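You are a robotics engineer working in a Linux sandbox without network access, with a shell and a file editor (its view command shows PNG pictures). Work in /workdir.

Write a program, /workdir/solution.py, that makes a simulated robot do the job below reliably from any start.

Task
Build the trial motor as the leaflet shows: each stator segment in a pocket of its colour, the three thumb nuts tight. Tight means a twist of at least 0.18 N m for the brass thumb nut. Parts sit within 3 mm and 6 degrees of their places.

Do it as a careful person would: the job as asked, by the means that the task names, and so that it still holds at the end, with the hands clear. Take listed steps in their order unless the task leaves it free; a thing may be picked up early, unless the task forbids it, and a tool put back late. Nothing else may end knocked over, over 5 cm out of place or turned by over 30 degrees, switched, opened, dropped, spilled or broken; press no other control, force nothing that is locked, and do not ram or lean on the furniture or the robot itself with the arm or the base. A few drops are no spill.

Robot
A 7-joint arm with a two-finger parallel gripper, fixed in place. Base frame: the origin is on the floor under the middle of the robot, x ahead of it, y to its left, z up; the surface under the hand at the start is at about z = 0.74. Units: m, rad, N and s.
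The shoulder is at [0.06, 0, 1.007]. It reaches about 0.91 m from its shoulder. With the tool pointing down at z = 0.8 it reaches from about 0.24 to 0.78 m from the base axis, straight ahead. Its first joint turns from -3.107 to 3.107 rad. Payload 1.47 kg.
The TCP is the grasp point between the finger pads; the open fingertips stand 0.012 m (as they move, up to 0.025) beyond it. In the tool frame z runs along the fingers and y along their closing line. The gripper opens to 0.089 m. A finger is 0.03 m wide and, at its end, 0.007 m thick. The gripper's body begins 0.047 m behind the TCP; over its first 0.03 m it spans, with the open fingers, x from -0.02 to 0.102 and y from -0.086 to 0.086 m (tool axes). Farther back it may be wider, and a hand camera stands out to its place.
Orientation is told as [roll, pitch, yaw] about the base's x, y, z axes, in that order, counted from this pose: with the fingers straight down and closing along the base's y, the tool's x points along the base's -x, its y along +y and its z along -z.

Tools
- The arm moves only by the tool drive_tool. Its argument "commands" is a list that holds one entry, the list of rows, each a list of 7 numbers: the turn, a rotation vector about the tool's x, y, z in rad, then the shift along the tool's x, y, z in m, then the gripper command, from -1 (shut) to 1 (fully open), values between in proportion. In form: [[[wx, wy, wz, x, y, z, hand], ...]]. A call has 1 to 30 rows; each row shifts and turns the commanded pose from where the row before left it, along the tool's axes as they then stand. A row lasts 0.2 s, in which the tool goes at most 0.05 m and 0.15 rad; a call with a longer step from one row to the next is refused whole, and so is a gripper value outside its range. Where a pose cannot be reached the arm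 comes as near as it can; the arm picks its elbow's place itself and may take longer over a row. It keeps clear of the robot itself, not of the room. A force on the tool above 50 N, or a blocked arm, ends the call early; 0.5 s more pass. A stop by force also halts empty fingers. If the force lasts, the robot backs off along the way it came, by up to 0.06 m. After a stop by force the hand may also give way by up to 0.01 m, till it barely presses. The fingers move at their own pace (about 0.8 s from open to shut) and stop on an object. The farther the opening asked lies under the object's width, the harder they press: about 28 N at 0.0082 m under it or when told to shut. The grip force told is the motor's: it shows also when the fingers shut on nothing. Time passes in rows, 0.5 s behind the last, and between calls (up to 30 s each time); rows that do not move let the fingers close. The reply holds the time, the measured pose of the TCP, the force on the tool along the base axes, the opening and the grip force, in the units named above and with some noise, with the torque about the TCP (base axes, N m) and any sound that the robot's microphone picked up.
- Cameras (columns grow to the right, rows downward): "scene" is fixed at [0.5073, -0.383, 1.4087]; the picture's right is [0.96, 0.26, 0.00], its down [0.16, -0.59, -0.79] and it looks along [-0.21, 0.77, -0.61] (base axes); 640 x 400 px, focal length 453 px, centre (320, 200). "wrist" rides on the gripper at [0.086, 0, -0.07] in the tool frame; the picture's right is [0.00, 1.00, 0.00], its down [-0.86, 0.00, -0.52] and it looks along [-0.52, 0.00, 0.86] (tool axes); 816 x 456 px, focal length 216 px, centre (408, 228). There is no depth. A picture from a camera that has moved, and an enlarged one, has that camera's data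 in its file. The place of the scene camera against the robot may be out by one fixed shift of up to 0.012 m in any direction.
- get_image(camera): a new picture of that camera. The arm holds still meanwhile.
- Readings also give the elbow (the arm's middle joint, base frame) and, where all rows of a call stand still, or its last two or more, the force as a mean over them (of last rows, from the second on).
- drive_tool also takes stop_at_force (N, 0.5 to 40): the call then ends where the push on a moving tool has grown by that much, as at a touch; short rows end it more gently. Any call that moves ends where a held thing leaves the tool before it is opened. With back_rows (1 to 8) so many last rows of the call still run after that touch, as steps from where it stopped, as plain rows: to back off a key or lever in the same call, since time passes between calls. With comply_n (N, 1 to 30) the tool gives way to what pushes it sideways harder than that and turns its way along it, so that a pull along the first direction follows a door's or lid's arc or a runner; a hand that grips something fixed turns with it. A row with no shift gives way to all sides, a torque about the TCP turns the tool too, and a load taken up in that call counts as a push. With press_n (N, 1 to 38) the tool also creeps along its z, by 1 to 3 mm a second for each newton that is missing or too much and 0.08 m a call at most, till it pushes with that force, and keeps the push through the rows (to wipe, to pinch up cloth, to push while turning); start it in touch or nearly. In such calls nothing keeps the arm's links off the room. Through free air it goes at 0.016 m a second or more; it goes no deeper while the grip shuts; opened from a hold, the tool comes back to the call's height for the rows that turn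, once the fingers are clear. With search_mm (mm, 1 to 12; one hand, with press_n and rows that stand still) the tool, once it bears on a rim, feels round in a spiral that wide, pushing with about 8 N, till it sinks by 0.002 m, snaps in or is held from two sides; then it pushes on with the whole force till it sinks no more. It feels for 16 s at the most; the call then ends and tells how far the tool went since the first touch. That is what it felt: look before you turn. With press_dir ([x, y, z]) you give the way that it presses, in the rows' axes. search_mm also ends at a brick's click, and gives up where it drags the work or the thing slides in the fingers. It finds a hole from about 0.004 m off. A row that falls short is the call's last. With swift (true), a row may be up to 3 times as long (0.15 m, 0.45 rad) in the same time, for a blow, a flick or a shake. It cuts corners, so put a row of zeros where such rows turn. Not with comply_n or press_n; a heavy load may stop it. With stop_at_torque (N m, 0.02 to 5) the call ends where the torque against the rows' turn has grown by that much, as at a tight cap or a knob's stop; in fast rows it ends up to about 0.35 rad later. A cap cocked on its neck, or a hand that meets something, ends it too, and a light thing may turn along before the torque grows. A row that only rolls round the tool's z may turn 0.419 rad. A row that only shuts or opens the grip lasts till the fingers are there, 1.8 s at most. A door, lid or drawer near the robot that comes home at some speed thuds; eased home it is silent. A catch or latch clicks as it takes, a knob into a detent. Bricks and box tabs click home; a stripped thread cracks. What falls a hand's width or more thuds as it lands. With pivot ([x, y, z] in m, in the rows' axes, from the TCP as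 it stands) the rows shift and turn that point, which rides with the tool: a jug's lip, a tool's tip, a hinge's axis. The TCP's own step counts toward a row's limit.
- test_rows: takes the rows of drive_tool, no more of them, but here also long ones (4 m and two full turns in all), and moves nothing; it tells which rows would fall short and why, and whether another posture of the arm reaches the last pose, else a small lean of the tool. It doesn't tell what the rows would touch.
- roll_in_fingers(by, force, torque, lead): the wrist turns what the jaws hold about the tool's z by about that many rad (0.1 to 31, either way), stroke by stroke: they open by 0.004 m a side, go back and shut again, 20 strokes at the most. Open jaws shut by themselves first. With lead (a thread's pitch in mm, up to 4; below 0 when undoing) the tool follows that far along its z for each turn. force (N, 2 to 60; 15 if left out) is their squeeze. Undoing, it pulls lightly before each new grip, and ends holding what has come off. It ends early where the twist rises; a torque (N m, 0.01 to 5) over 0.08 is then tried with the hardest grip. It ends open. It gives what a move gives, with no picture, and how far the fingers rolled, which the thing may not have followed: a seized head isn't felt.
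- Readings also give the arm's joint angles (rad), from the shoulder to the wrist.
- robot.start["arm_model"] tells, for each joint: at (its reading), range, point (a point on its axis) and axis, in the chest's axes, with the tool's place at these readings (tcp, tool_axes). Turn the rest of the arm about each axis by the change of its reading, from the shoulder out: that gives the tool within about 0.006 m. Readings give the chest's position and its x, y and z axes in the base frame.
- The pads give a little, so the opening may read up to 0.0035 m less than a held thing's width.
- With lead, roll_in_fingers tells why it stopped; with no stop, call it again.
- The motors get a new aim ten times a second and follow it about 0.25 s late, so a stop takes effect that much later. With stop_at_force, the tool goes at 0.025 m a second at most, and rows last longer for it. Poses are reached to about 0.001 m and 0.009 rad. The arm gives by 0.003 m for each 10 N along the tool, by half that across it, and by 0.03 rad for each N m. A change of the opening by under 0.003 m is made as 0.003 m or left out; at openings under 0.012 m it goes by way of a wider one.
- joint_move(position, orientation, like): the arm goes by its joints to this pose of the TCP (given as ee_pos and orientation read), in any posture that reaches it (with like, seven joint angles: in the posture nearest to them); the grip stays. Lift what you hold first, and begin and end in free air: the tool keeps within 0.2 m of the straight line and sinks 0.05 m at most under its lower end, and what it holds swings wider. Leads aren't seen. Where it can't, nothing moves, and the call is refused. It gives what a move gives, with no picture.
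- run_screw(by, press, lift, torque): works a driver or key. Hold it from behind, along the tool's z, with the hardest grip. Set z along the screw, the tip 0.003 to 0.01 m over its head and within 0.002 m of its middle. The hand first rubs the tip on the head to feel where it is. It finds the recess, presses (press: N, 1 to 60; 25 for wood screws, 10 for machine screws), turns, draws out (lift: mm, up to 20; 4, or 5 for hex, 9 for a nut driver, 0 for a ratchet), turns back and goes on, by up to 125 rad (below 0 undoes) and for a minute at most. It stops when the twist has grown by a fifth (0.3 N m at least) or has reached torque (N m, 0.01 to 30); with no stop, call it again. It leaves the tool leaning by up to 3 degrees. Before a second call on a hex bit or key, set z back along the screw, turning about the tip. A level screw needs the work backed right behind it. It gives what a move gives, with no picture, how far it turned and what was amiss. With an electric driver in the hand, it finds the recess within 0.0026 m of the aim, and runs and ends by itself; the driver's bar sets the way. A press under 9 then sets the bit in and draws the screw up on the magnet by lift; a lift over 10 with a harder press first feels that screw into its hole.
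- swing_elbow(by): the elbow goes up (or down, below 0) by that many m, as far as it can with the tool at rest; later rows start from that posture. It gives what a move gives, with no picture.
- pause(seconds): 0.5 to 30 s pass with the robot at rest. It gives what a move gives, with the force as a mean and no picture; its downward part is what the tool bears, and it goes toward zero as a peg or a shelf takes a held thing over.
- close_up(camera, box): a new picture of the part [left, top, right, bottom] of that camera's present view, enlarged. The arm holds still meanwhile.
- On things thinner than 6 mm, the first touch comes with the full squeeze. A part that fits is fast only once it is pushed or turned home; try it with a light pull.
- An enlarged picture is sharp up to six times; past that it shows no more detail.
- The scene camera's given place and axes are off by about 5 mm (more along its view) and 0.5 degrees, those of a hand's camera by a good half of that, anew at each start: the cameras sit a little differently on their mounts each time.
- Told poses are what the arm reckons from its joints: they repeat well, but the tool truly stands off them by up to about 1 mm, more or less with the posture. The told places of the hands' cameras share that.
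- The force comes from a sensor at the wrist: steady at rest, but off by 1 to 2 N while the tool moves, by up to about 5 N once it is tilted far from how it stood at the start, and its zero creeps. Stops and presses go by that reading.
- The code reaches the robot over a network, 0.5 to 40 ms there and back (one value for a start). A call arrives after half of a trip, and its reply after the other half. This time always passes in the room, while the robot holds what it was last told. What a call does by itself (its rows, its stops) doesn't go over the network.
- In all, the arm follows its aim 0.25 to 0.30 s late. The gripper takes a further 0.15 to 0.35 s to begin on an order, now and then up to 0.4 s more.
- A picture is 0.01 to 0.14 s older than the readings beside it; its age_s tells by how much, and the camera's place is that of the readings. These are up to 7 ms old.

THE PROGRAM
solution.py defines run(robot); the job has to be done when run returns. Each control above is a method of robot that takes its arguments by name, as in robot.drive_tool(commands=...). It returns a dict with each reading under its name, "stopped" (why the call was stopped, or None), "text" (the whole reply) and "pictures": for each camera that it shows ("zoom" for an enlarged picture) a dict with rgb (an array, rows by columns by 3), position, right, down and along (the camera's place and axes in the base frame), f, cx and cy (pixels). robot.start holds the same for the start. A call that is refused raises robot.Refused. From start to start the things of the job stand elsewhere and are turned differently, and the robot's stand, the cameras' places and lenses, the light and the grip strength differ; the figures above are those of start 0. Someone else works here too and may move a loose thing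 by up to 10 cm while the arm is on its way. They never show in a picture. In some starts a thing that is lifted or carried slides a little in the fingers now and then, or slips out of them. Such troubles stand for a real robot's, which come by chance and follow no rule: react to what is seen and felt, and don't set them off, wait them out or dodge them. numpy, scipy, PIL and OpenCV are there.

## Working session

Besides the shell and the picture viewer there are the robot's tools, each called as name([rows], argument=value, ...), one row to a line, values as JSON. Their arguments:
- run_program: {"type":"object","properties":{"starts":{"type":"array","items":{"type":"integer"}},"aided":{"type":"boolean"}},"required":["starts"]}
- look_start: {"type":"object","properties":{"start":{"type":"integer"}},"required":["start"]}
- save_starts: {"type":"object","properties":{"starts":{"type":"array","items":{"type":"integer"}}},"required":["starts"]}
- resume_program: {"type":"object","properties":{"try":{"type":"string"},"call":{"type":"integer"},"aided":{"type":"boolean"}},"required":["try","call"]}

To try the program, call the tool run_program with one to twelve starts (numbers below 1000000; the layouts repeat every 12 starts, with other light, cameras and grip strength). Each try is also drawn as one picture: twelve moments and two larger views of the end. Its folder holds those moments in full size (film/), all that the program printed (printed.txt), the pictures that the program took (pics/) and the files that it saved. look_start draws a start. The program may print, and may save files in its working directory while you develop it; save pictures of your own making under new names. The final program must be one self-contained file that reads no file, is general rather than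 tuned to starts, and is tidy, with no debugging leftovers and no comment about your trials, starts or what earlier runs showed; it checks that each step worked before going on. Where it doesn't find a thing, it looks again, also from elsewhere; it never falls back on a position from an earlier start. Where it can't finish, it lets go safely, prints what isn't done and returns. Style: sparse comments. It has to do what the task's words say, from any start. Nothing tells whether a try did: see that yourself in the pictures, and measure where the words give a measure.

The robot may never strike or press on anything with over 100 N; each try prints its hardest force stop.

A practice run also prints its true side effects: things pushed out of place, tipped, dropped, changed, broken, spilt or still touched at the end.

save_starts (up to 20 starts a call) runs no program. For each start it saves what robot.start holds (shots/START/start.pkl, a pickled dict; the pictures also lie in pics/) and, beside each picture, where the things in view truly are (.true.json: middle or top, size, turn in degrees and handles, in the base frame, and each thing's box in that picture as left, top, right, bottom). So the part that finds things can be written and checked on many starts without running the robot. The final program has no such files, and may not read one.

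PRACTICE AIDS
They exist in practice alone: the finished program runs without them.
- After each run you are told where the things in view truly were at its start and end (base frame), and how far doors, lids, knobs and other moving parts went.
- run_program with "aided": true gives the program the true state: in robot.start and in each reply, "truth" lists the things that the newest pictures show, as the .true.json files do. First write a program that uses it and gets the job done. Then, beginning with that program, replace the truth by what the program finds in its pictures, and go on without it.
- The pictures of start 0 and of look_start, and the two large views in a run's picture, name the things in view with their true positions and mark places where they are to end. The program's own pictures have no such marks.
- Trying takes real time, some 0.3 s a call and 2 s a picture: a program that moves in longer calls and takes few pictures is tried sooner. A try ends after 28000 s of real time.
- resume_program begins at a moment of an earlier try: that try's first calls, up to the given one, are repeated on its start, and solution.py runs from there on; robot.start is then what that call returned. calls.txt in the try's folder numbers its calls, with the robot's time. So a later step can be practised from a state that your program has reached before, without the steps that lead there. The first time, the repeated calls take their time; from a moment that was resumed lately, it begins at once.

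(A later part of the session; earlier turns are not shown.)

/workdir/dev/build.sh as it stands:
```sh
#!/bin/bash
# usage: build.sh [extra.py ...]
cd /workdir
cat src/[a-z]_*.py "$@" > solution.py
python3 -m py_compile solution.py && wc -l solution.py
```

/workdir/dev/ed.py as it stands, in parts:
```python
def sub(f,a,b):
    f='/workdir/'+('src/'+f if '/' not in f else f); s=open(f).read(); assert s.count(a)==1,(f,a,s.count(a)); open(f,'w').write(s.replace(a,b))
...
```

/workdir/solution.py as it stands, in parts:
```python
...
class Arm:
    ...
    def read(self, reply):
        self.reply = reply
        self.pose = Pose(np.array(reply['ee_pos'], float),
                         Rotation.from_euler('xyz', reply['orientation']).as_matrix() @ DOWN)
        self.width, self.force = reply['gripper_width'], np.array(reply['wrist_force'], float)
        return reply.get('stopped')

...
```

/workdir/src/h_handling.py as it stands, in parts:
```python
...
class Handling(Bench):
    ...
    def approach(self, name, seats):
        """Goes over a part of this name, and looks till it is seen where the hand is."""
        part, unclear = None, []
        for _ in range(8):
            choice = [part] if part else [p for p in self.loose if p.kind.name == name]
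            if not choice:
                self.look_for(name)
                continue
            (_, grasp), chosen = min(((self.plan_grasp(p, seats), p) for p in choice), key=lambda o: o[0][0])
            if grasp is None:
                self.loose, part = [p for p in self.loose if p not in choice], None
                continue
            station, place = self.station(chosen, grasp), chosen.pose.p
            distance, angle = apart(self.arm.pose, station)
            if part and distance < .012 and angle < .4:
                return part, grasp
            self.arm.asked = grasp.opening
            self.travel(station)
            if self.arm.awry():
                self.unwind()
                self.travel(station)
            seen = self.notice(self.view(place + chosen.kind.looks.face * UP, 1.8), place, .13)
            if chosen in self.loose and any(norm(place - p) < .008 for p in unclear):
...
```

```bash
cd /workdir/dev; cat > e1.py <<'EOF'
from ed import *
sub('h_handling.py', """        part, unclear = None, []
        for _ in range(8):
            choice""", """        part, unclear = None, []
        for looks in range(8):
            choice""")
sub('h_handling.py', "if part and distance < .012 and angle < .4:", "if part and distance < .012 and angle < (.4 if looks < 3 else .6):")
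EOF
cat ed.py; python3 e1.py; cd ..; diff dev/old/src19/h_handling.py src/h_handling.py; cat src/b_shapes.py
```

```text
def sub(f,a,b):
    f='/workdir/'+('src/'+f if '/' not in f else f); s=open(f).read(); assert s.count(a)==1,(f,a,s.count(a)); open(f,'w').write(s.replace(a,b))
def cut(f,a,b,new):
    f='/workdir/'+('src/'+f if '/' not in f else f); s=open(f).read(); i=s.index(a); j=s.index(b,i) if b else len(s); open(f,'w').write(s[:i]+new+s[j:])
60c60
<         for _ in range(8):
---
>         for looks in range(8):
71c71
<             if part and distance < .012 and angle < .4:
---
>             if part and distance < .012 and angle < (.4 if looks < 3 else .6):
# ---------------------------------------------------------------- outlines of the parts
# An outline has a row for each edge sample: point, tangent, outward direction, and the mix of
# (red, green, blue, chroma) that is higher inside than outside; all zero takes either sense.

ANY = np.zeros(4)
LIGHT = np.array([.4, .2, .4, 0.])
GREY = np.array([.9, -.6, .4, -.5])
VIVID = np.array([0., 0., 0., 1.])
BRASS = np.array([1., 0., -.8, 0.])
STEEL = np.array([-.5, 0., .8, -.5])
PAINT = {'red': np.array([.8, -1., .2, 0.]), 'yellow': np.array([.4, .5, -.9, 0.]),
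         'blue': np.array([-.5, -.4, .9, 0.])}
STUD_RADIUS = .067
POCKET_RADIUS = .0409
THIRDS, NINTHS = np.arange(3) * TAU / 3, np.arange(9) * TAU / 9
LEAFLET_WIDTH, LEAFLET_LENGTH, LEAFLET_SLOPE = .42, .297, np.radians(62)


def samples(P, T, N, mix):
    return np.hstack([np.broadcast_to(x, (len(P), x.shape[-1])) for x in (P, T, N, mix)])


def line(a, b, outward, mix, step=1.6):
    a, b = np.array(a) * MM, np.array(b) * MM
    n = max(2, round(norm(b - a) / step / MM))
    return samples(a + np.outer((np.arange(n) + .7) / (n + .4), b - a), unit(b - a), np.array(outward, float), mix)


def polygon(corners, z, mix, step=1.6):
    c = np.c_[corners, np.full(len(corners), z)]
    return np.vstack([line(a, b, unit(np.cross(b - a, UP)), mix, step) for a, b in zip(c, np.roll(c, -1, 0))])


def arc(r, z, mix, n=36, about=0., half=np.pi, x=0.):
    a = about + half * ((np.arange(n) + .5) * 2 / n - 1)
    return samples((r * heading(a) + [x, 0, z]) * MM, heading(a + TAU / 4), heading(a), mix)


def flanks(r, z0, z1, eye, mix, step=1.6):
    off = np.arccos(min(1., r * MM / max(norm(eye[:2]), 1e-6)))
    out = [heading(bearing_of(eye) + s * off) for s in (-1, 1)]
    return [line(r * d + z0 * UP, r * d + z1 * UP, d, mix, step) for d in out] if off > .9 else []


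def moved(rows, pose):
    return np.hstack([pose(rows[:, :3]), rows[:, 3:6] @ pose.R.T, rows[:, 6:9] @ pose.R.T, rows[:, 9:]])


def turned(rows, a):
    return moved(rows, upright([0, 0, 0], a))


def unhidden(rows, eye, r, top):
    """Drops the samples that lie behind a cylinder round the part's axis."""
    P = rows[:, :3]
    d = (eye - P) * (np.maximum(top * MM - P[:, 2], 0) / np.maximum(eye[2] - P[:, 2], 1e-6))[:, None]
    t = np.clip(-(P * d * FLAT).sum(1) / np.maximum((d * d * FLAT).sum(1), 1e-12), 0, 1)
    return rows[(norm((P + t[:, None] * d) * FLAT) > r * MM) | (P[:, 2] >= top * MM)]


def half_width(y):
    return 13.25 + .364 * y


def segment_outline(colour):
    mix = PAINT[colour]
    caps = [[(-half_width(a), a), (half_width(a), a), (half_width(b), b), (-half_width(b), b)]
            for a, b in ((5.2, 15), (-15, -10.5))]
    tops = [polygon(c, 44, mix) for c in caps]

    def outline(eye):
        rows = list(tops)
        for s in (-1, 1):
            if (eye - [s * .01325, 0, 0]) @ [s * .94, -.342, 0] > .3 * norm(eye - .04 * UP):
                for a, b in ((7, 15), (-15, -12.2)):
                    for z, m in ((36, mix), (0, ANY)):
                        rows.append(line([s * half_width(a), a, z], [s * half_width(b), b, z], -UP, m))
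                for y, out in ((6.7, 1), (-12, -1)):
                    rows.append(line([s * half_width(y), y, 2], [s * half_width(y), y, 35], out * EY, mix, 4))
        return np.vstack(rows)
    return outline


class Wedge:
    """A block of a segment, with the edges of its faces; the faces named in joined lie against other blocks."""
    FACES = {'in': (0, 1, 5, 4), 'out': (2, 3, 7, 6), 'left': (3, 0, 4, 7), 'right': (1, 2, 6, 5),
             'foot': (3, 2, 1, 0), 'top': (4, 5, 6, 7)}

    def __init__(self, ys, zs, mix, joined=(), inset=0., step=2.):
        corners = np.array([(s * (half_width(y) - inset), y, z) for z in zs
                            for s, y in ((-1, ys[0]), (1, ys[0]), (1, ys[1]), (-1, ys[1]))])
        faces = list(self.FACES.values())
        self.normals = np.array([unit(np.cross(*np.diff(corners[list(f[:3])], axis=0))) for f in faces])
        self.levels = (self.normals * corners[[f[0] for f in faces]]).sum(1) * MM
        self.free = np.array([name not in joined for name in self.FACES])
        rows, self.sides = [], []
        for i, face in enumerate(faces):
            for a, b in zip(face, face[1:] + face[:1]):
                j = next(k for k, other in enumerate(faces) if k != i and a in other and b in other)
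                if mix.any() or self.free[j]:
                    outward = unit(np.cross(corners[b] - corners[a], self.normals[i]))
                    rows.append(line(corners[a], corners[b], outward, mix, step))
                    self.sides += [(i, j)] * len(rows[-1])
        self.rows, self.sides = np.vstack(rows), np.array(self.sides)

    def outline(self, eye):
        facing = self.normals @ eye - self.levels
        front = self.free & (facing > .12 * norm(eye))
        return self.rows[front[self.sides[:, 0]] & ~front[self.sides[:, 1]]]

    def hides(self, P, eye):
        rate = (eye - P) @ self.normals.T
        t = (self.levels - .3 * MM - P @ self.normals.T) / (rate + 1e-12)
        return np.where(rate < 0, t, 0).max(1) < np.where(rate > 0, t, 1).min(1)


def fallen_segment_outline(colour):
    mix = PAINT[colour]
    blocks = [Wedge((5.2, 15), (36, 44), mix, ['foot']), Wedge((-15, -10.5), (36, 44), mix, ['foot']),
              Wedge((5.2, 6.7), (0, 36), mix, ['top', 'out'], step=4),
              Wedge((-12, -10.5), (0, 36), mix, ['top', 'in'], step=4),
              Wedge((6.7, 15), (0, 36), ANY, ['top', 'in'], step=3),
              Wedge((-15, -12), (0, 36), ANY, ['top', 'out'], step=3)]
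    coil = Wedge((-10.5, 5.2), (3, 41), ANY, inset=1.5)

    def outline(eye):
        rows = np.vstack([b.outline(eye) for b in blocks])
        return rows[~np.any([b.hides(rows[:, :3], eye) for b in blocks + [coil]], 0)]
    return outline


def bearing_outline(eye):
    return np.vstack([arc(13.1, 16, -LIGHT, 48), arc(8.8, 16, LIGHT, 28),
                      arc(15.8, 15.8, GREY, 20, bearing_of(-eye), 1.5)])


def spacer_outline(eye):
    near, steep = bearing_of(eye), norm(eye[:2]) < .012
    rows = [arc(7.4, 15.6, LIGHT, 22, near + np.pi, 1.5), arc(3.6, 14.7, -LIGHT, 8, near + np.pi, 1.2),
            arc(7.45, 15.6 if steep else .4, LIGHT, 22, near, 1.4)]
    return np.vstack(rows + flanks(7.5, 1, 15, eye, LIGHT, 2.5))


def rotor_outline(eye):
    if norm(eye[:2]) < .035 and eye[2] < .215:
        disc = unhidden(arc(22.32, 50, np.array([-.7, 2., -1.3, 0.]), 140), eye, 6.5, 118)
        return np.vstack([disc, arc(6, 117, STEEL, 16)])
    disc = unhidden(arc(22.5, 50, BRASS, 64), eye, 7, 118)
    over = min(110., 50 + 15 * max(eye[2] - .05, .01) / max(norm(eye[:2]), .01))
    return np.vstack([disc, arc(5.1, 118, ANY, 10, bearing_of(-eye), 1.5)]
                     + flanks(6, 51, over, eye, -BRASS, max(2., (over - 50) / 8)))


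def behind_drum(P, eye, r, z0, z1):
    d = eye - P
    t0, t1 = np.sort((np.array([[z0 + .3], [z1 - .3]]) * MM - P[:, 2]) / (d[:, 2] + 1e-12), 0).clip(0, 1)
    t = np.clip(-(P * d * FLAT).sum(1) / (d * d * FLAT).sum(1).clip(1e-12), t0, t1)
    return (t1 > t0) & (norm((P + t[:, None] * d) * FLAT) < (r - .3) * MM)


def turned_outline(drums, bore, mix, step=1.5):
    """The outline from any side of a part that is a stack of drums, each given by its radius and its two ends."""
    def outline(eye):
        rows = []
        for r, z0, z1 in drums:
            rows += flanks(r, z0 + .5, z1 - .5, eye, mix, step)
            for z, out in ((z0, -1), (z1, 1)):
                rim = arc(r, z, mix, round(TAU * r / step))
                side, face = ((eye - rim[:, :3]) * rim[:, 6:9]).sum(1) > 0, (eye[2] - z * MM) * out > 0
                rim[:, 8] = out
                rim[side & face, 9:] = ANY
                rows.append(rim[side | face])
        rows = np.vstack(rows)
        P = rows[:, :3]
        rows[np.any([behind_drum(P, 2 * P - eye, *d) for d in drums], 0), 9:] = ANY
        holes = [arc(bore, z - .5 * out, -mix, 14) for z, out in ((drums[0][1], -1), (drums[-1][2], 1))
                 if (eye[2] - z * MM) * out > .4 * norm(eye)]
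        return np.vstack([rows[~np.any([behind_drum(P, eye, *d) for d in drums], 0)]] + holes)
    return outline


nut_outline = turned_outline([(7.6, 0, 6.1), (13.35, 6.1, 15.7)], 3.3, BRASS)
shaded_nut_outline = turned_outline([(7.6, 0, 5.7), (12.85, 5.7, 16)], 4., BRASS)


def mirror_band(eye, r, z0, z1, step, ends, half=.85):
    """A lying drum of polished steel mirrors the table, but for a band that lies between the eye and the sky."""
    middle = bearing_of(unit(eye * FLAT) - EX)
    rows = [line(r * heading(a) + (z0 + 1) * UP, r * heading(a) + (z1 - 1) * UP, heading(a + s * TAU / 4), GREY, step)
            for s in (-1, 1) for a in [middle + s * half]]
    for z, out in ends:
        rows.append(arc(r, z, GREY, int(r) // 3 * 2 + 1, middle, .9 * half))
        rows[-1][:, 6:9] = out * UP
    return np.vstack(rows)


def fallen_rotor_outline(eye):
    body = mirror_band(eye, 24, 20, 50, 2.5, [(20, -1), (50, 1)])
    body = body[abs(body[:, :3] @ unit(np.cross(eye, UP))) > .0065]
    shaft = np.vstack([mirror_band(eye, 6, 52, 118, 3.5, [(118, 1)]), mirror_band(eye, 6, 0, 18, 3.5, [(0, -1)])])
    hidden = .024 * (eye[2] - .035) / norm(eye[:2])
    return np.vstack([body, shaft[(shaft[:, 2] > .05 + max(0., -hidden)) | (shaft[:, 2] < .02 - max(0., hidden))]])


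def fallen_bearing_outline(eye):
    seal = [arc(13.1, 15.5 if eye[2] > 0 else .5, -LIGHT, 16)] if abs(eye[2] - .008) > .25 * norm(eye) else []
    return np.vstack([mirror_band(eye, 16, 0, 16, 3, [(.15, -1), (15.85, 1)], .95)] + seal)


def silhouette(r, height, eye, mix, n, half=np.pi, hole=False):
    """The edge of a plate round a stud's place, which is its top edge on the far side."""
    rows = arc(r, 0, mix, n, 0, half, STUD_RADIUS / MM)
    rows[:, 2] = height * MM * ((((eye - rows[:, :3]) * rows[:, 6:9]).sum(1) < 0) != hole)
    return rows


def thrice(third, eye):
    return np.vstack([turned(third(rot(-a * UP) @ eye), a) for a in THIRDS])


def ring_outline(eye):
    tracks = [arc(r + 1.56 * s, 11.1, s * BRASS, 5, 0, .85) for r in (35.9, 41.9, 47.9) for s in (-1, 1)]
    post = turned(arc(3.25, 16.9, np.array([0., 1., -.3, 0.]), 12, x=42), TAU / 6)
    rows = thrice(lambda e: np.vstack(tracks + [post, silhouette(9, 3.3, e, np.array([0., -1., 0., 0.]), 12, 2.)]), eye)
    return unhidden(rows, eye, 53, 11)


def shield_outline(eye):
    def arm(e):
        sides = [line([27, 8 * s, z], [55, 8 * s, z], s * EY, GREY, 5) for s in (-1, 1) for z in [6 * (s * e[1] < .008)]]
        return np.vstack(sides + [silhouette(9.75, 5.9, e, GREY, 16, 2.),
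                                  arc(3.5, 6, -LIGHT, 8, bearing_of(e - STUD_RADIUS * EX), 1.5, STUD_RADIUS / MM)])
    far = bearing_of(-eye)
    return np.vstack([unhidden(thrice(arm, eye), eye, 22, 18), arc(22, 17.6, LIGHT, 12, far, 1.3),
                      arc(17.5, 18, ANY, 12, far + np.pi, 1.2), arc(16.45, 16.7, ANY, 12, far, 1.2)])


def black_square(half, z):
    """The edges of a plate that lie on the far side, where its top borders on the table."""
    rows = polygon(half * np.array([(-1, -1), (1, -1), (1, 1), (-1, 1)]), z, np.array([0., -1., 0., 0.]), 6)
    return lambda eye: rows[((eye - rows[:, :3]) * rows[:, 6:9]).sum(1) < 0]


plate_outline, stand_base_outline = black_square(90, 10), black_square(35, 5)


def stand_outline(eye):
    return np.vstack([arc(22, 27.5, LIGHT, 30, bearing_of(-eye), 1.6), arc(6.9, 27, -LIGHT, 12), stand_base_outline(eye)])


RIM_MARKS = np.vstack([turned(polygon([(58.1, -10), (63, -10), (63, 10), (58.1, 10)], 44.3, VIVID, 4), k * TAU / 9)
                       for k in range(9)])
FLOOR_MARKS = np.vstack([turned(polygon([(36.1, -6.9), (49.8, -6.9), (49.8, 6.9), (36.1, 6.9)], 30.3, VIVID, 5), k * TAU / 9)
                         for k in range(9)])


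def housing_outline(eye):
    P = FLOOR_MARKS[:, :3]
    at_rim = P + (eye - P) * (.044 - P[:, 2:]) / (eye[2] - P[:, 2:])
    clear = (norm(at_rim[:, :2]) < .055) & (norm((at_rim - P)[:, :2]) < .009)
    return np.vstack([RIM_MARKS, FLOOR_MARKS[clear], arc(64.1, 44, LIGHT, 40, bearing_of(-eye), 1.4)])


def stud_outline(eye):
    return thrice(lambda e: np.vstack([arc(6.5, 43, LIGHT, 12, 0, 1.2, 67), arc(2, 108.5, ANY, 6, x=67)]), eye)


LEAFLET_RISE = LEAFLET_LENGTH * np.array([0, np.cos(LEAFLET_SLOPE), np.sin(LEAFLET_SLOPE)])
LEAFLET_EDGE = np.vstack([line(-LEAFLET_WIDTH / 2 / MM * EX, LEAFLET_WIDTH / 2 / MM * EX, -EY, GREY, 15)]
                         + [line(x * EX, x * EX + .4 * LEAFLET_RISE / MM, np.sign(x) * EX, GREY, 15)
                            for x in (-LEAFLET_WIDTH / 2 / MM, LEAFLET_WIDTH / 2 / MM)])


# ---------------------------------------------------------------- the room that things take, as surface points

def drum(r, z0, z1, x=0., hollow=0.):
    circles = [(q, z1) for q in np.arange(r, hollow, -4)] + [(r, z) for z in np.arange(z0, z1, 6)]
    return np.vstack([arc(q, z, ANY, 4 * int(.36 * q + 1), x=x)[:, :3] for q, z in circles])


def sheet(corner, a, b, step):
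    u, v = np.meshgrid(*(np.linspace(0, 1, int(norm(np.array(e)) / step) + 2) for e in (a, b)))
    return (np.array(corner) + np.outer(u, a) + np.outer(v, b)) * MM


def threefold(points):
    return np.vstack([points @ rot(a * UP).T for a in THIRDS])


SEGMENT_BODY = np.array([(u * half_width(y), y, z) for y in np.linspace(-15, 15, 8) for u in np.linspace(-1, 1, 8)
                         for z in np.linspace(0, 44, 9) if abs(u) == 1 or abs(y) == 15 or z in (0, 44)]) * MM
SEGMENT_CAP = sheet([-8, 8, 44], 16 * EX, 4 * EY, 4)
RING_BODY = np.vstack([drum(53, 0, 11, hollow=28), threefold(drum(9, 0, 4, 67)), threefold(drum(3.3, 11, 17, -42))])
SHIELD_BODY = np.vstack([drum(22, 0, 18), threefold(np.vstack([
    drum(9.8, 0, 6, 67), sheet([22, -8, 6], 36 * EX, 16 * EY, 5), sheet([22, -2, 11], 22 * EX, 4 * EY, 5)]))])
HOUSING_BODY = np.vstack([drum(64, 10, 44, hollow=55), threefold(drum(3, 44, 108.5, 67)), threefold(drum(6.5, 25, 43, 67))])
NUT_BODY = np.vstack([drum(7.8, 0, 0), drum(13.4, 6, 15.6)])
ROTOR_BODY = np.vstack([drum(6, 0, 118), drum(24, 20, 50), drum(24, 20, 20)])
STAND_BODY = np.vstack([drum(22, 5, 28), sheet([-35, -35, 7], 70 * EX, 70 * EY, 5)])
PLATE_BODY = sheet([-90, -90, 10], 180 * EX, 180 * EY, 6)
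LEAFLET_BODY = sheet(-LEAFLET_WIDTH / 2 / MM * EX, LEAFLET_WIDTH / MM * EX, LEAFLET_RISE / MM, 9)
```

```bash
cd /workdir; cat src/c_view.py src/e_calib.py
```

```text
# ---------------------------------------------------------------- pictures

class View:
    """A picture with its camera, corrected for the mount's error and the colour cast."""

    def __init__(self, pic, mount=np.zeros(6), gain=1.):
        self.img = pic['rgb']
        self.size = np.array(self.img.shape[1::-1])
        self.f, self.c = pic['f'], np.array([pic['cx'], pic['cy']]) - .5
        u, _, v = np.linalg.svd(np.array([pic['right'], pic['down'], pic['along']]).T)
        self.told = Pose(np.array(pic['position'], float), u @ v)
        self.screens, self.least_shown = (), .45
        self.remount(mount)
        self.recolour(gain)

    def recolour(self, gain):
        rgb = self.img[..., :3] * np.float32(gain)
        self.img = np.dstack([rgb, np.ptp(rgb, axis=2)]).astype(np.float32)
        self.masks = classify(self.img)

    def remount(self, mount):
        self.cam = self.told @ Pose(mount[:3], rot(mount[3:6]))
        self.eye = self.cam.p

    def project(self, P):
        q = (P - self.eye) @ self.cam.R
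        return self.f * q[..., :2] / np.maximum(q[..., 2:], 1e-3) + self.c

    def at_height(self, uv, z):
        uv = np.asarray(uv, float)
        d = np.concatenate([(uv - self.c) / self.f, np.ones(uv.shape[:-1] + (1,))], -1) @ self.cam.R.T
        return self.eye + d * (z - self.eye[2]) / np.minimum(d[..., 2:], -.05)

    def pixel(self, P):
        return max((P - self.eye) @ self.cam.R[:, 2], .02) / self.f

    def colours(self, uv, img=None):
        m = uv.reshape(-1, uv.shape[-2], 2).astype(np.float32)
        out = cv2.remap(self.img if img is None else img, m, None, cv2.INTER_LINEAR, borderMode=cv2.BORDER_REPLICATE)
        return out.reshape(*uv.shape[:-1], -1)

    def shows(self, P, margin=3):
        """Which points lie in the picture and not behind the hand."""
        uv = self.project(P)
        ok = ((uv > margin) & (uv < self.size - 1 - margin)).all(-1)
        for frame, lo, hi in self.screens:
            e = frame(self.eye)
            d = frame(P) - e + 1e-12
            a, b = (lo - e) / d, (hi - e) / d
            enter, leave = np.minimum(a, b).max(-1), np.maximum(a, b).min(-1)
            ok &= (enter > leave) | (enter > 1) | (leave < 0)
        return ok

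    def clear_of(self, points):
        """Which pixels do not show the things that these points cover."""
        uv = self.project(points[self.shows(points)]).round().astype(int)
        clear = np.ones(self.size[::-1], np.uint8)
        clear[uv[:, 1], uv[:, 0]] = 0
        return cv2.distanceTransform(clear, cv2.DIST_L2, 3) > .005 / self.pixel(self.at_height(self.c, TABLE_GUESS))

    def place(self, outline, pose):
        rows = outline(pose.inv()(self.eye))
        P = pose(rows[:, :3])
        uv = self.project(P)
        t = unit(self.project(P + 1e-4 * rows[:, 3:6] @ pose.R.T) - uv)
        n = t[:, ::-1] * [1, -1]
        n *= np.sign(((self.project(P + 1e-4 * rows[:, 6:9] @ pose.R.T) - uv) * n).sum(1) + 1e-12)[:, None]
        return rows, P, uv, n

    def search(self, outline, poses, span, step):
        """Coarse match: slides each pose over a square of the table plane and gives the best."""
        g = np.arange(-span, span + step / 2, step)
        shifts = np.stack(np.meshgrid(g, g, [0.]), -1).reshape(-1, 3)
        gap = max(1.2, .8 * step / self.pixel(poses[0].p))
        img = cv2.GaussianBlur(self.img, (0, 0), gap / 2) if gap > 2 else self.img
        best = (-1., poses[0])
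        for pose in poses:
            rows, P, _, n = self.place(outline, pose)
            keep = np.flatnonzero(self.shows(P))[::1 + len(P) // 130]
            if len(keep) < 8:
                continue
            at, mix = self.project(P[keep] + shifts[:, None]), rows[keep, 9:]
            d = self.colours(at - gap * n[keep], img) - self.colours(at + gap * n[keep], img)
            score = np.tanh(contrast(d, mix) / 30).sum(1) / max(len(keep), .6 * min(len(P), 130))
            if score.max() > best[0]:
                best = (score.max(), pose + shifts[score.argmax()])
        return best

    def stands_out(self, outline, pose):
        """The share of an outline that has grey just inside and the table just outside."""
        _, P, uv, n = self.place(outline, pose)
        step = n * .003 / self.pixel(pose.p)
        inside, outside = (self.colours(uv + s * step, self.masks[m].astype(np.float32))[:, 0]
                           for s, m in ((-1, 'neutral'), (1, 'table')))
        shown = self.shows(P)
        return (inside * outside)[shown].sum() / max(shown.sum(), .8 * len(P))

    def sharpness(self, outline, pose):
        """How much of the change in brightness across an outline comes within three pixels; for a glint it is little."""
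        _, _, uv, n = self.place(outline, pose)
        profile = self.colours(uv[:, None] + np.arange(-6, 7)[:, None] * n[:, None])[..., :3].mean(-1)
        return np.median(abs(profile[:, 3:] - profile[:, :-3]).max(1) / (np.ptp(profile, axis=1) + 5))

    def edges(self, outline, pose, reach):
        """Finds the picture's edge across each visible sample."""
        rows, P, uv, n = self.place(outline, pose)
        total, keep = len(P), self.shows(P)
        rows, uv, n = rows[keep], uv[keep], n[keep]
        if len(uv) < 8:
            return None
        reach = max(1.5, reach / self.pixel(pose.p))
        s = np.arange(-np.ceil(reach) - 3, np.ceil(reach) + 3.1, .5)
        across = uv[:, None] + s[:, None] * n[:, None]
        profile = sum(self.colours(across + k * (n[:, ::-1] * [1, -1])[:, None]) for k in (-1.2, 0, 1.2)) / 3
        drop = -6 * gaussian_filter1d(profile, 1.8, axis=1, order=1, mode='nearest')
        force = contrast(drop.transpose(1, 0, 2), rows[:, 9:]).T
        peak = (force >= np.roll(force, 1, 1)) & (force > np.roll(force, -1, 1)) & (force > 7) & (abs(s) <= reach)
        i = (peak * np.sqrt(abs(force)) * np.exp(-(s / reach) ** 2)).argmax(1).clip(1, len(s) - 2)
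        k = np.arange(len(i))
        a, b, c = force[k, i - 1], force[k, i], force[k, i + 1]
        offset = s[i] + .25 * np.clip((a - c) / np.minimum(a - 2 * b + c, -1e-6), -2, 2)
        ok = peak[k, i]
        return rows[ok, :3], (uv + offset[:, None] * n)[ok], n[ok], max(len(uv), self.least_shown * total)


def contrast(d, mix):
    signed = (d * mix).sum(-1)
    return signed if mix.any(1).all() else np.where(mix.any(1), signed, .6 * norm(d[..., :3]))


def refine(views, outline, pose, slack, reaches=(2.5, 1.2, .7), frame=np.eye(3)):
    """Fits a pose to the edges; slack is how far it may stray along and about the axes of frame."""
    start, x, slack, score = pose, np.zeros(6), np.array(slack, float), 0.
    for reach in reaches:
        found = [(v, e) for v in views for e in [v.edges(outline, pose, reach * MM)] if e and len(e[0]) > 5]
        if not found:
            return 0., pose
        for _ in range(4):
            H, g, hits = np.eye(6), -x, 0
            for view, (P, uv, n, _) in found:
                W = pose(P)
                q = (W - view.eye) @ view.cam.R
                miss = ((uv - view.project(W)) * n).sum(1)
                grad = np.c_[n, -(n * q[:, :2]).sum(1) / q[:, 2]] * (view.f / q[:, 2:]) @ view.cam.R.T
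                J = np.hstack([grad @ frame, np.cross(W - pose.p, grad) @ frame]) * slack
                fine = max(.7, .3 * MM / view.pixel(pose.p))
                scale = max(.6 * fine, reach * MM / view.pixel(pose.p) / 3.5)
                w = 1 / (1 + (miss / scale) ** 2) ** 2 / fine ** 2
                H, g = H + J.T @ (J * w[:, None]), g + J.T @ (w * miss)
                hits += (abs(miss) < 1.3 * fine).sum()
            x = x + np.linalg.solve(H, g)
            pose = Pose(start.p + frame @ (x * slack)[:3], rot(frame @ (x * slack)[3:]) @ start.R)
        score = hits / sum(e[3] for _, e in found)
    return score, pose


def classify(img):
    r, g, b, chroma = np.moveaxis(img, -1, 0)
    top = np.maximum(np.maximum(r, g), b)
    green = (g > 1.18 * r) & (g > 1.08 * b)
    warm = (r > 60) & (r > .98 * g) & (g - b > .15 * r)
    return {'table': green, 'mirror': green & (g < 70),
            'red': (r > 60) & (g < .52 * r) & (abs(g - b) < .15 * r),
            'blue': (b > 60) & (b > 1.45 * r) & (b > 1.2 * g),
            'yellow': warm & (g > .58 * r) & (g - b > .26 * r),
            'copper': warm & (g < .62 * r),
            'pale': ~green & (chroma < .24 * top) & (top > 105),
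            'neutral': ~green & (chroma < .24 * top + 6)}


def blobs(view, mask, z):
    """Gives the middle, the deepest point and the length of each patch, taken to lie at height z."""
    out = []
    for contour in cv2.findContours(mask.astype(np.uint8), cv2.RETR_LIST, cv2.CHAIN_APPROX_NONE)[0]:
        if len(contour) < 10 or cv2.contourArea(contour, True) > -12:
            continue
        P = view.at_height(contour[:, 0], z)
        (x, y), r = cv2.minEnclosingCircle(P[:, :2].astype(np.float32) * 1000)
        corner = contour[:, 0].min(0) - 1
        filled = np.zeros((np.ptp(contour[:, 0], axis=0) + 3)[::-1], np.uint8)
        cv2.drawContours(filled, [contour - corner], 0, 1, -1)
        deepest = cv2.minMaxLoc(cv2.distanceTransform(filled, cv2.DIST_L2, 5))[3] + corner
        out.append((np.array([x * MM, y * MM, z]), view.at_height(deepest, z), 2 * r * MM))
    return out


def novelty(before, now, z, wanted):
    """How surely each pixel shows something that an earlier picture from the same place does not; shadows do not count."""
    P = now.at_height(np.stack(np.meshgrid(*map(np.arange, now.size)), -1), z)
    old, new = (cv2.GaussianBlur(img[..., :3], (0, 0), 1.2) for img in (before.colours(before.project(P)), now.img))
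    near = np.ones((5, 5), np.uint8)
    change = np.maximum(new - cv2.dilate(old, near), .62 * cv2.erode(old, near) - new).max(-1)
    return np.clip((change - 6) / 16, 0, 1) * (wanted(P) & now.shows(P) & before.shows(P))


def fit_body(views, maps, body, start, floor):
    """The pose in any attitude at which a body covers the most of each view's map, by a random search that narrows."""
    rng, middle = np.random.default_rng(0), body.mean(0)
    sizes = [np.ceil(v.size * v.pixel(start) / .004).astype(int) for v in views]
    maps = [cv2.resize(m.astype(np.float32), size, interpolation=cv2.INTER_AREA) for m, size in zip(maps, sizes)]
    turns, places = Rotation.from_quat(rng.normal(size=(2000, 4))), start + rng.normal(0, .005, (2000, 3))
    for spread in np.geomspace(1, .1, 12):
        P = (body - middle) @ turns.inv().as_matrix()
        places[:, 2] = np.maximum(places[:, 2], floor - P[..., 2].min(1))
        P, score = P + places[:, None], 0
        for view, values, size in zip(views, maps, sizes):
            cells = np.sort(((view.project(P) + .5) * size / view.size).astype(int).clip(0, size - 1) @ [1, size[0]], 1)
            score = score + (values.ravel()[cells] * (np.diff(cells, prepend=-1) > 0)).sum(1)
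        best = np.argsort(-score)[:60].repeat(10)
        steps = spread * rng.normal(size=(2, len(best), 3)) * (np.arange(len(best)) % 10 > 0)[:, None]
        turns, places = Rotation.from_rotvec(.35 * steps[0]) * turns[best], places[best] + .005 * steps[1]
    R = turns[0].as_matrix()
    return score.max() * .004 ** 2 / len(views), Pose(places[0] - R @ middle, R)


# ---------------------------------------------------------------- the housing, the camera's mount and the leaflet

def match_housing(view, p, turns, span):
    """Finds the housing in a picture whose camera is not yet calibrated."""
    poses = [upright(p + dz * UP, a) for a in turns for dz in (-.007, 0, .007)]
    pose = view.search(housing_outline, poses, span, .002)[1]
    return refine([view], housing_outline, pose, (.01, .01, .01, .02, .02, .1), (3, 2, 1.2, .7))


def calibrate(views, housing, free):
    """Fits the camera's mount and the housing's pose together to views from all round; free masks the housing's shift."""
    found = []
    for view in views:
        score, pose = match_housing(view, housing.p, [housing.yaw], .02)
        if score > .5:
            found.append((view, view.edges(housing_outline, pose, .7 * MM)))
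    if len(found) < 4:
        raise Trouble('the housing is not seen well enough')

    def misses(x):
        pose, out = upright(housing.p + free * x[6:9], housing.yaw + x[9]), [.3 * x[:6] / .005, x[8:9] / .01]
        for view, (P, uv, n, _) in found:
            view.remount(x[:6])
            out.append(((uv - view.project(pose(P))) * n).sum(1))
        return np.concatenate(out)

    x = least_squares(misses, np.zeros(10), x_scale=1e-3).x
    fit = least_squares(misses, x, x_scale=1e-3, loss='cauchy', f_scale=.4)
    misses(fit.x)
    return fit.x[:6], upright(housing.p + free * fit.x[6:9], housing.yaw + fit.x[9])


def find_leaflet(views, housing, facing):
    """Looks for the foot of the standing leaflet beyond the housing."""
    maps = [cv2.blur(m['pale'] - 1. * m['table'], (5, 5)).astype(np.float32) for m in (v.masks for v in views)]
    rows = LEAFLET_EDGE[::2]
    probes = np.vstack([rows[:, :3] + s * .014 * rows[:, 6:9] for s in (-1, 1)])
    sense = np.repeat([1, -1], len(rows))
    grid = np.stack(np.meshgrid(np.arange(.12, .5, .015), np.arange(-.4, .4, .02), [0.]), -1).reshape(-1, 3)
    places = housing.p + grid @ rot(facing * UP).T
    best = (0., None)
    for yaw in facing - TAU / 4 + np.arange(-.75, .8, .075):
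        P = places[:, None] + probes @ rot(yaw * UP).T
        seen = [v.shows(P) for v in views]
        votes = sum(v.colours(v.project(P), m)[..., 0] * s for v, m, s in zip(views, maps, seen))
        score = (votes / np.maximum(sum(seen), 1) * sense).mean(1)
        if score.max() > best[0]:
            best = (score.max(), upright(places[score.argmax()], yaw))
    if best[0] < .35:
        return None
    return refine(views, lambda eye: LEAFLET_EDGE, best[1], (.02, .02, 1e-5, .05, 1e-5, .1), (20, 10, 5, 3))[1]
```

```bash
cd /workdir; cat src/d_kinds.py
```

```text
# ---------------------------------------------------------------- the hand and its grasps

OPEN = .089
HAND_DOWN = np.diag([1., -1., -1.])
LEANS = (.35, .6, .8, .96, 1.08)
ALL_ROUND = np.arange(24) * TAU / 24
SQUARE_OR_ASKEW = {0: 0, 90: 0, 30: 3, 60: 3, 120: 3, 150: 3}


def hand(yaw, lean=0.):
    """Tool axes with the camera's side along yaw and the fingers leaning that way."""
    return rot(yaw * UP) @ rot(-lean * EY) @ HAND_DOWN


def tip(width):
    """How far the fingertips stand beyond the TCP at this opening."""
    return np.sqrt(.055 ** 2 - (.03547 - (OPEN - width) / 2) ** 2) - .02974


def hand_boxes(width):
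    """Boxes in the tool frame that hold the fingers (the first eight), the gripper, the camera and the wrist."""
    w, t = width / 2, tip(width)
    finger = np.array([[(-.015, w, t - .013), (.015, w + .007, t)], [(-.015, w, t - .032), (.015, w + .0135, t - .013)],
                       [(-.015, w, t - .052), (.015, w + .025, t - .032)], [(-.015, w, -.06), (.015, w + .043, t - .052)]])
    body = [[(-.02, -.052, -.08), (.02, .052, -.047)], [(-.042, -.055, -.26), (.042, .055, -.077)],
            [(.02, -.03, -.11), (.103, .03, -.05)], [(-.067, -.03, -.14), (-.02, .03, -.092)]]
    return np.vstack([finger, np.sort(finger * [1, -1, 1], axis=1), body])


@dataclass
class Grasp:
    """The hand's pose on a part. It suits the motor, or rights a fallen part at one of some leans, or only moves it."""
    pose: Pose
    width: float
    cost: float = 0.
    suits: bool = False
    rights: tuple = ()
    inside: bool = False
    opening: float = OPEN
    doubt: float = 0.


def grasp_at(point, yaw, width, lean=0., edge=0., roll=0., **use):
    """The fingertips' line passes through point, edge off its middle."""
    R = rot(roll * heading(yaw)) @ hand(yaw, lean)
    return Grasp(Pose(point - R @ [-edge, 0, tip(width)], R), width, **use)


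def pinch(middle, yaw, width, tips, low, cost=0., suits=False, roll=0.):
    """A straight grasp with the fingertips at height tips, and leaning ones with the pads' corners at height low."""
    out = [grasp_at(middle + tips * UP, yaw, width, roll=roll, cost=cost, suits=suits)]
    for lean in LEANS:
        edge = .012 * min(1., lean / .6)
        point = middle + (low + (.015 - edge) * np.sin(lean)) * UP
        out.append(grasp_at(point, yaw, width, lean, edge, roll, cost=cost + 2 * lean, suits=suits and low > .07))
    return out


def round_grasps(width, tips, low):
    return [g for a in ALL_ROUND for g in pinch(np.zeros(3), a, width, tips, low, suits=True)]


def block_grasps(body, costs, tips, low):
    """Grasps across a block from several sides, given by their angles in degrees."""
    out = []
    for degrees, cost in costs.items():
        x, y = heading(np.radians([degrees, degrees + 90]))
        gripped = body[body[:, 2] > low]
        along, across = gripped @ x, gripped @ y
        touch = min((along[abs(across - e) < MM] for e in (across.min(), across.max())), key=np.ptp)
        middle = touch.mean() * x + (across.min() + across.max()) / 2 * y
        out += [g for s in (-1, 1) for g in pinch(middle, bearing_of(s * x), np.ptp(across), tips, low, cost)]
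    return out


def segment_grasps():
    costs = {0: 0, 70: 1, 110: 1, 15: 2, 165: 2, 90: 3, 55: 3, 125: 3, 35: 4, 145: 4}
    return [grasp_at(.037 * UP, a, .03, suits=True) for a in (0, np.pi)] + block_grasps(SEGMENT_BODY, costs, .026, .022)


def ring_grasps():
    walls = [a for a in ALL_ROUND if abs(wrap(a, TAU / 3)) > .5]
    return ([grasp_at(.003 * UP, a, .039, suits=True, inside=True) for a in ALL_ROUND]
            + [g for a in walls for s in (-1, 1) for g in pinch(.0415 * heading(a), a + s * TAU / 4, .023, .003, .003, 1)])


def righting(point, width, leans, tilt, edge=0., roll=0., turn=TAU / 4, yaw=0.):
    """Grasps from which the hand swings over to turn a part up, leaving it at most tilt to fall by itself."""
    return [grasp_at(np.array(point), yaw, width, -lean, edge, roll,
                     rights=tuple(a for a in (1.05, .92, .8) if -.05 < turn - lean - a < tilt)) for lean in leans]


# ---------------------------------------------------------------- the sorts of parts

@dataclass
class Looks:
    """What gives a part away in a picture: patches of a colour, their height and length, and the search round them.
    A token is an edge that settles a doubt between this attitude and another."""
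    masks: tuple
    face: float
    lengths: tuple
    span: float
    turns: tuple = (0,)
    good: float = .62
    blurred: bool = False
    token: np.ndarray = None


@dataclass(eq=False)
class Kind:
    """A sort of part as it stands; for a fallen one, rest is the pose of the standing one's frame."""
    name: str
    count: int
    outline: object
    body: np.ndarray
    looks: Looks
    grasps: list = ()
    rest: Pose = None

    def __post_init__(self):
        self.radius, self.height = norm(self.body[:, :2]).max(), self.body[:, 2].max()


KINDS = {k.name: k for k in [
    Kind('housing', 1, housing_outline, HOUSING_BODY, Looks(('pale',), .044, (.09, .2), .012, range(0, 40, 4), .5)),
    Kind('ring', 1, ring_outline, RING_BODY, Looks(('copper',), .012, (.06, .11), .004, range(0, 120, 3), .5),
         ring_grasps()),
    Kind('shield', 1, shield_outline, SHIELD_BODY, Looks(('pale',), .016, (.07, .18), .008, range(0, 120, 3), .5),
         round_grasps(.044, .012, .01)),
    Kind('stand', 1, stand_outline, STAND_BODY, Looks(('pale',), .027, (.035, .08), .014, range(0, 90, 6))),
    Kind('rotor', 1, rotor_outline, ROTOR_BODY, Looks(('yellow',), .05, (.034, .07), .01, good=.55),
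         round_grasps(.012, .085, .078)),
    *[Kind(c, 3, segment_outline(c), SEGMENT_BODY, Looks((c,), .044, (.024, .075), .018, range(0, 360, 10), .55),
           segment_grasps()) for c in PAINT],
    Kind('bearing', 2, bearing_outline, drum(16, 0, 16), Looks(('pale', 'neutral'), .016, (.014, .045), .006),
         round_grasps(.032, .0095, .003)),
    Kind('nut', 3, nut_outline, NUT_BODY, Looks(('yellow',), .015, (.02, .045), .008), round_grasps(.026, .007, .004)),
    Kind('spacer', 3, spacer_outline, drum(7.5, 0, 16), Looks(('pale',), .012, (.011, .04), .006),
         round_grasps(.015, .008, .003))]}
LOOSE = [k for k in KINDS.values() if k.grasps]


def fallen(name, down, outline, looks, grasps, costs=None):
    """The kind as it lies with a direction of its own down, in a frame whose x runs to its top end."""
    standing, down = KINDS[name], unit(np.array(down, float))
    x = EX if down[2] == 1 else unit(UP - down[2] * down)
    R = np.array([x, np.cross(-down, x), -down])
    points = standing.body @ R.T
    rest = Pose(-(points.min(0) + np.ptp(points, axis=0) * FLAT / 2), R)
    body = rest(standing.body)
    low = .3 * body[:, 2].max()
    return Kind(name, standing.count, lambda eye: moved(outline(rest.inv()(eye)), rest), body, looks,
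                grasps + block_grasps(body, costs or {}, low, .6 * low), rest)


def fallen_segments(colour):
    outline, looks = fallen_segment_outline(colour), Looks((colour,), .025, (.014, .07), .024, range(0, 360, 10), .55)
    costs = {90: 0, 0: 2, 60: 3, 120: 3, 30: 3, 150: 3}
    cases = [(-EY, righting([.002, 0, .02], .0374, (.35, .55, .7), .33)),
             (EY, righting([.012, 0, .0018], .0364, (.22,), .33, -.015)),
             (UP, righting([0, 0, .03], .03, (.3, .5), .5))]
    cases += [([.94 * s, -.342, 0], righting([.01, -.0022 * s, .0122], .03, (.25, .45), .33, -.015, .349 * s))
              for s in (-1, 1)]
    return [fallen(colour, down, outline, looks, grasps, costs) for down, grasps in cases]


def fallen_rotor():
    grasps = [grasp_at(np.array([.018, 0, .018]), 0., .012, -lean, suits=True) for lean in (.52, .6)]
    for a in (0, np.pi):
        for roll in (0, -.4, .4):
            middle = -.022 * EX + .008 * np.sin(roll) * heading(a + TAU / 4)
            grasps += pinch(middle, a, .048, .016, .012, 3 * abs(roll), roll=roll)
    looks = Looks(('neutral',), .024, (.04, .16), .03, range(0, 360, 5), .65, True)
    return fallen('rotor', EX, fallen_rotor_outline, looks, grasps)


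def fallen_nuts():
    """Upside down, from where it is first stood on its rim; on its rim; and leaning on its collar."""
    looks = Looks(('yellow',), .014, (.01, .045), .012, range(0, 360, 10))
    flips = [g for a in ALL_ROUND for g in righting([0, 0, .0049], .026, (.24,), .3, .001, yaw=a)]
    upside_down = replace(KINDS['nut'].looks, good=.8, token=arc(7.55, 15.7, ANY, 30))
    return [fallen('nut', UP, nut_outline, upside_down, flips, dict.fromkeys(SQUARE_OR_ASKEW, 0)),
            fallen('nut', EX, nut_outline, looks, righting([.0023, 0, .0115], .026, (.35, .2), .45, .007), SQUARE_OR_ASKEW),
            fallen('nut', [6, 0, -5.6], nut_outline, looks, righting([0, 0, .01], .026, (0.,), .3, .008, turn=.82),
                   {**SQUARE_OR_ASKEW, 90: 4})]


def fallen_bearing():
    grasps = [g for a in (0, np.pi) for g in righting([0, 0, .0125], .032, (.4, .25), .4, .007, yaw=a)]
    looks = Looks(('pale',), .028, (.014, .045), .008, range(0, 180, 6))
    return fallen('bearing', EX, fallen_bearing_outline, looks, grasps, SQUARE_OR_ASKEW)


def fallen_spacer():
    grasps = [g for s in (-1, 1) for g in righting([-.003 * s, 0, .0025], .015, (0.,), .55, .015, yaw=np.arccos(s))]
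    looks = Looks(('pale',), .008, (.014, .04), .006, range(0, 180, 10))
    return fallen('spacer', EX, turned_outline([(7.5, 0, 16)], 3.6, LIGHT, 1.3), looks, grasps, SQUARE_OR_ASKEW)


FALLEN = {**{c: fallen_segments(c) for c in PAINT}, 'rotor': [fallen_rotor()], 'nut': fallen_nuts(),
          'bearing': [fallen_bearing()], 'spacer': [fallen_spacer()]}
AT_FIRST_SIGHT = LOOSE + FALLEN['nut'][:1]
ON_TABLE = (.004, .004, .0003, .001, .001, .2)


@dataclass(eq=False)
class Part:
    kind: Kind
    pose: Pose
    score: float = 1.
    slant: float = 0.

    @property
    def rank(self):
        return KINDS[self.kind.name].radius

    @property
    def points(self):
        return self.pose(self.kind.body)


def stray_part(name, pose):
    """A part that lies anyhow, with grasps where it is narrow and steep; a leaning rotor's are on its shaft."""
    kind = KINDS[name]
    points = pose(kind.body)
    if name == 'rotor' and pose.R[2, 2] > .75:
        leaning = Pose(pose.p, rot(bearing_of(pose.R[:, 2]) * UP) @ rot(pose.tilt * EY))
        return Part(replace(kind, grasps=[g for g in kind.grasps if abs(g.pose.R[0, 1]) < .01]), leaning)
    if name in ('ring', 'shield'):
        level = upright(pose([0, 0, kind.looks.face]) - kind.looks.face * UP, pose.yaw)
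        grasps = [replace(g, suits=False) for g in kind.grasps]
    else:
        level, grasps = upright(points.min(0) + np.ptp(points, axis=0) * FLAT / 2), []
        body = points - level.p
        for depth in np.array([.007, .011, .016, .024]).clip(0, .8 * np.ptp(body[:, 2])):
            tips, costs = body[:, 2].max() - depth, {}
            for degrees in range(0, 180, 10):
                across = body @ heading(np.radians(degrees + 90))
                held, lower = body[:, 2] > tips, body[:, 2] > tips - .005
                sides = [body[held & (abs(across - e) < 1.5 * MM)] - e * heading(np.radians(degrees + 90))
                         for e in (across[held].min(), across[held].max())]
                if np.ptp(across[held]) < .062:
                    flare = np.ptp(across[lower]) - np.ptp(across[held])
                    costs[degrees] = 300 * cdist(*sides).min() + 1000 * flare + .03 / depth
            grasps += block_grasps(body, costs, tips, tips)
    grasps = [replace(g, doubt=.01) for g in grasps]
    return Part(Kind(name, 1, None, level.inv()(points), kind.looks, grasps, ORIGIN), level)


def match(view, kind, p, span):
    poses = [upright(p, a) for a in np.radians(kind.looks.turns)]
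    rough, pose = view.search(kind.outline, poses, span, max(1.5 * MM, span / 8))
    if rough < .2:
        return Part(kind, pose, 0.)
    score, pose = refine([view], kind.outline, pose, ON_TABLE)
    if kind.looks.blurred:
        score = view.stands_out(kind.outline, pose)
    elif kind.rest and 'pale' in kind.looks.masks:
        score *= view.shows(pose(kind.body)).mean() > .8 and view.sharpness(kind.outline, pose) > .45
    elif kind.name in PAINT and not kind.rest:
        # Upside down, a segment has much the same outline, but bare steel on top.
        cap = pose(SEGMENT_CAP)
        score *= np.mean(view.shows(cap) & (view.colours(view.project(cap)) @ PAINT[kind.name] < 30)) < .5
    if kind.looks.token is not None:
        score *= 1.5 * (refine([view], lambda eye: kind.looks.token, pose, np.full(6, .0005), (.9, .7))[0] > .42)
    return Part(kind, pose, score, norm(unit(pose.p - view.eye)[:2]))


def detect(view, table, kinds, wanted, clear=True):
    """Finds the parts of these kinds in one picture, at the places that are wanted."""
    found = []
    for kind in kinds:
        looks, tried = kind.looks, []
        for mask in looks.masks:
            for middle, deepest, length in blobs(view, view.masks[mask] & clear, table + looks.face):
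                p = (deepest if kind.name in ('housing', 'shield') else middle) * FLAT + table * UP
                fits = looks.lengths[0] < length < looks.lengths[1]
                if fits and wanted(p) and all(norm(p - t) > looks.span / 2 for t in tried):
                    tried.append(p)
                    found.append(match(view, kind, p, looks.span))
    return [f for f in found if f.score > f.kind.looks.good]
```

```bash
cd /workdir; mkdir -p dev/old/src20 && cp src/*.py dev/old/src20/; dev/build.sh; awk 'length>125{print FILENAME": "FNR": "length}' solution.py; python3 - <<'EOF'
import ast,re,collections
s=open('/workdir/solution.py').read(); t=ast.parse(s)
words=collections.Counter(re.findall(r'[A-Za-z_]\w*',s))
names=set()
for n in ast.walk(t):
    if isinstance(n,(ast.FunctionDef,ast.ClassDef)): names.add(n.name)
    elif isinstance(n,ast.Name) and isinstance(n.ctx,ast.Store): names.add(n.id)
    elif isinstance(n,ast.Attribute) and isinstance(n.ctx,ast.Store): names.add(n.attr)
    elif isinstance(n,ast.alias): names.add(n.asname or n.name)
    elif isinstance(n,ast.arg): names.add(n.arg)
print('once:',[n for n in names if words[n]<2])
for f in ast.walk(t):
    if isinstance(f,ast.FunctionDef):
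        st={n.id for n in ast.walk(f) if isinstance(n,ast.Name) and isinstance(n.ctx,ast.Store)}|{a.arg for a in f.args.args}
        ld={n.id for n in ast.walk(f) if isinstance(n,ast.Name) and isinstance(n.ctx,ast.Load)}
        u=st-ld-{'_','self'}
        if u: print(f.name,u)
EOF
grep -n -i -E "truth|open\(|trial|start[0-9]|debug|todo|print\(" solution.py; tail -5 solution.py | cat -A | cut -c1-100; md5sum solution.py
```

```text
2021 solution.py
once: ['run', '__post_init__', '__matmul__', '__add__', '__call__']
1:"""Builds the trial motor step by step as its leaflet shows, guided by the wrist camera and by touch."""
1991:                print(f'Trying again, as {trouble}.')
2010:                print(f'The hand is not clear yet, as {trouble}.')
2017:        print('The motor is built, and its nuts are tight.')
2020:        print(f'Stopped, as {trouble}. Not done: {", ".join(left)}.')
        print('The motor is built, and its nuts are tight.')$
    except Exception as trouble:$
        left = [fit.kind for fit in job.left] + ['tightening the nuts and checking the shaft']$
        print(f'Stopped, as {trouble}. Not done: {", ".join(left)}.')$
    job.withdraw()$
a4afa3d4a553c1f9a12d5e8c56367bdb  solution.py
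```

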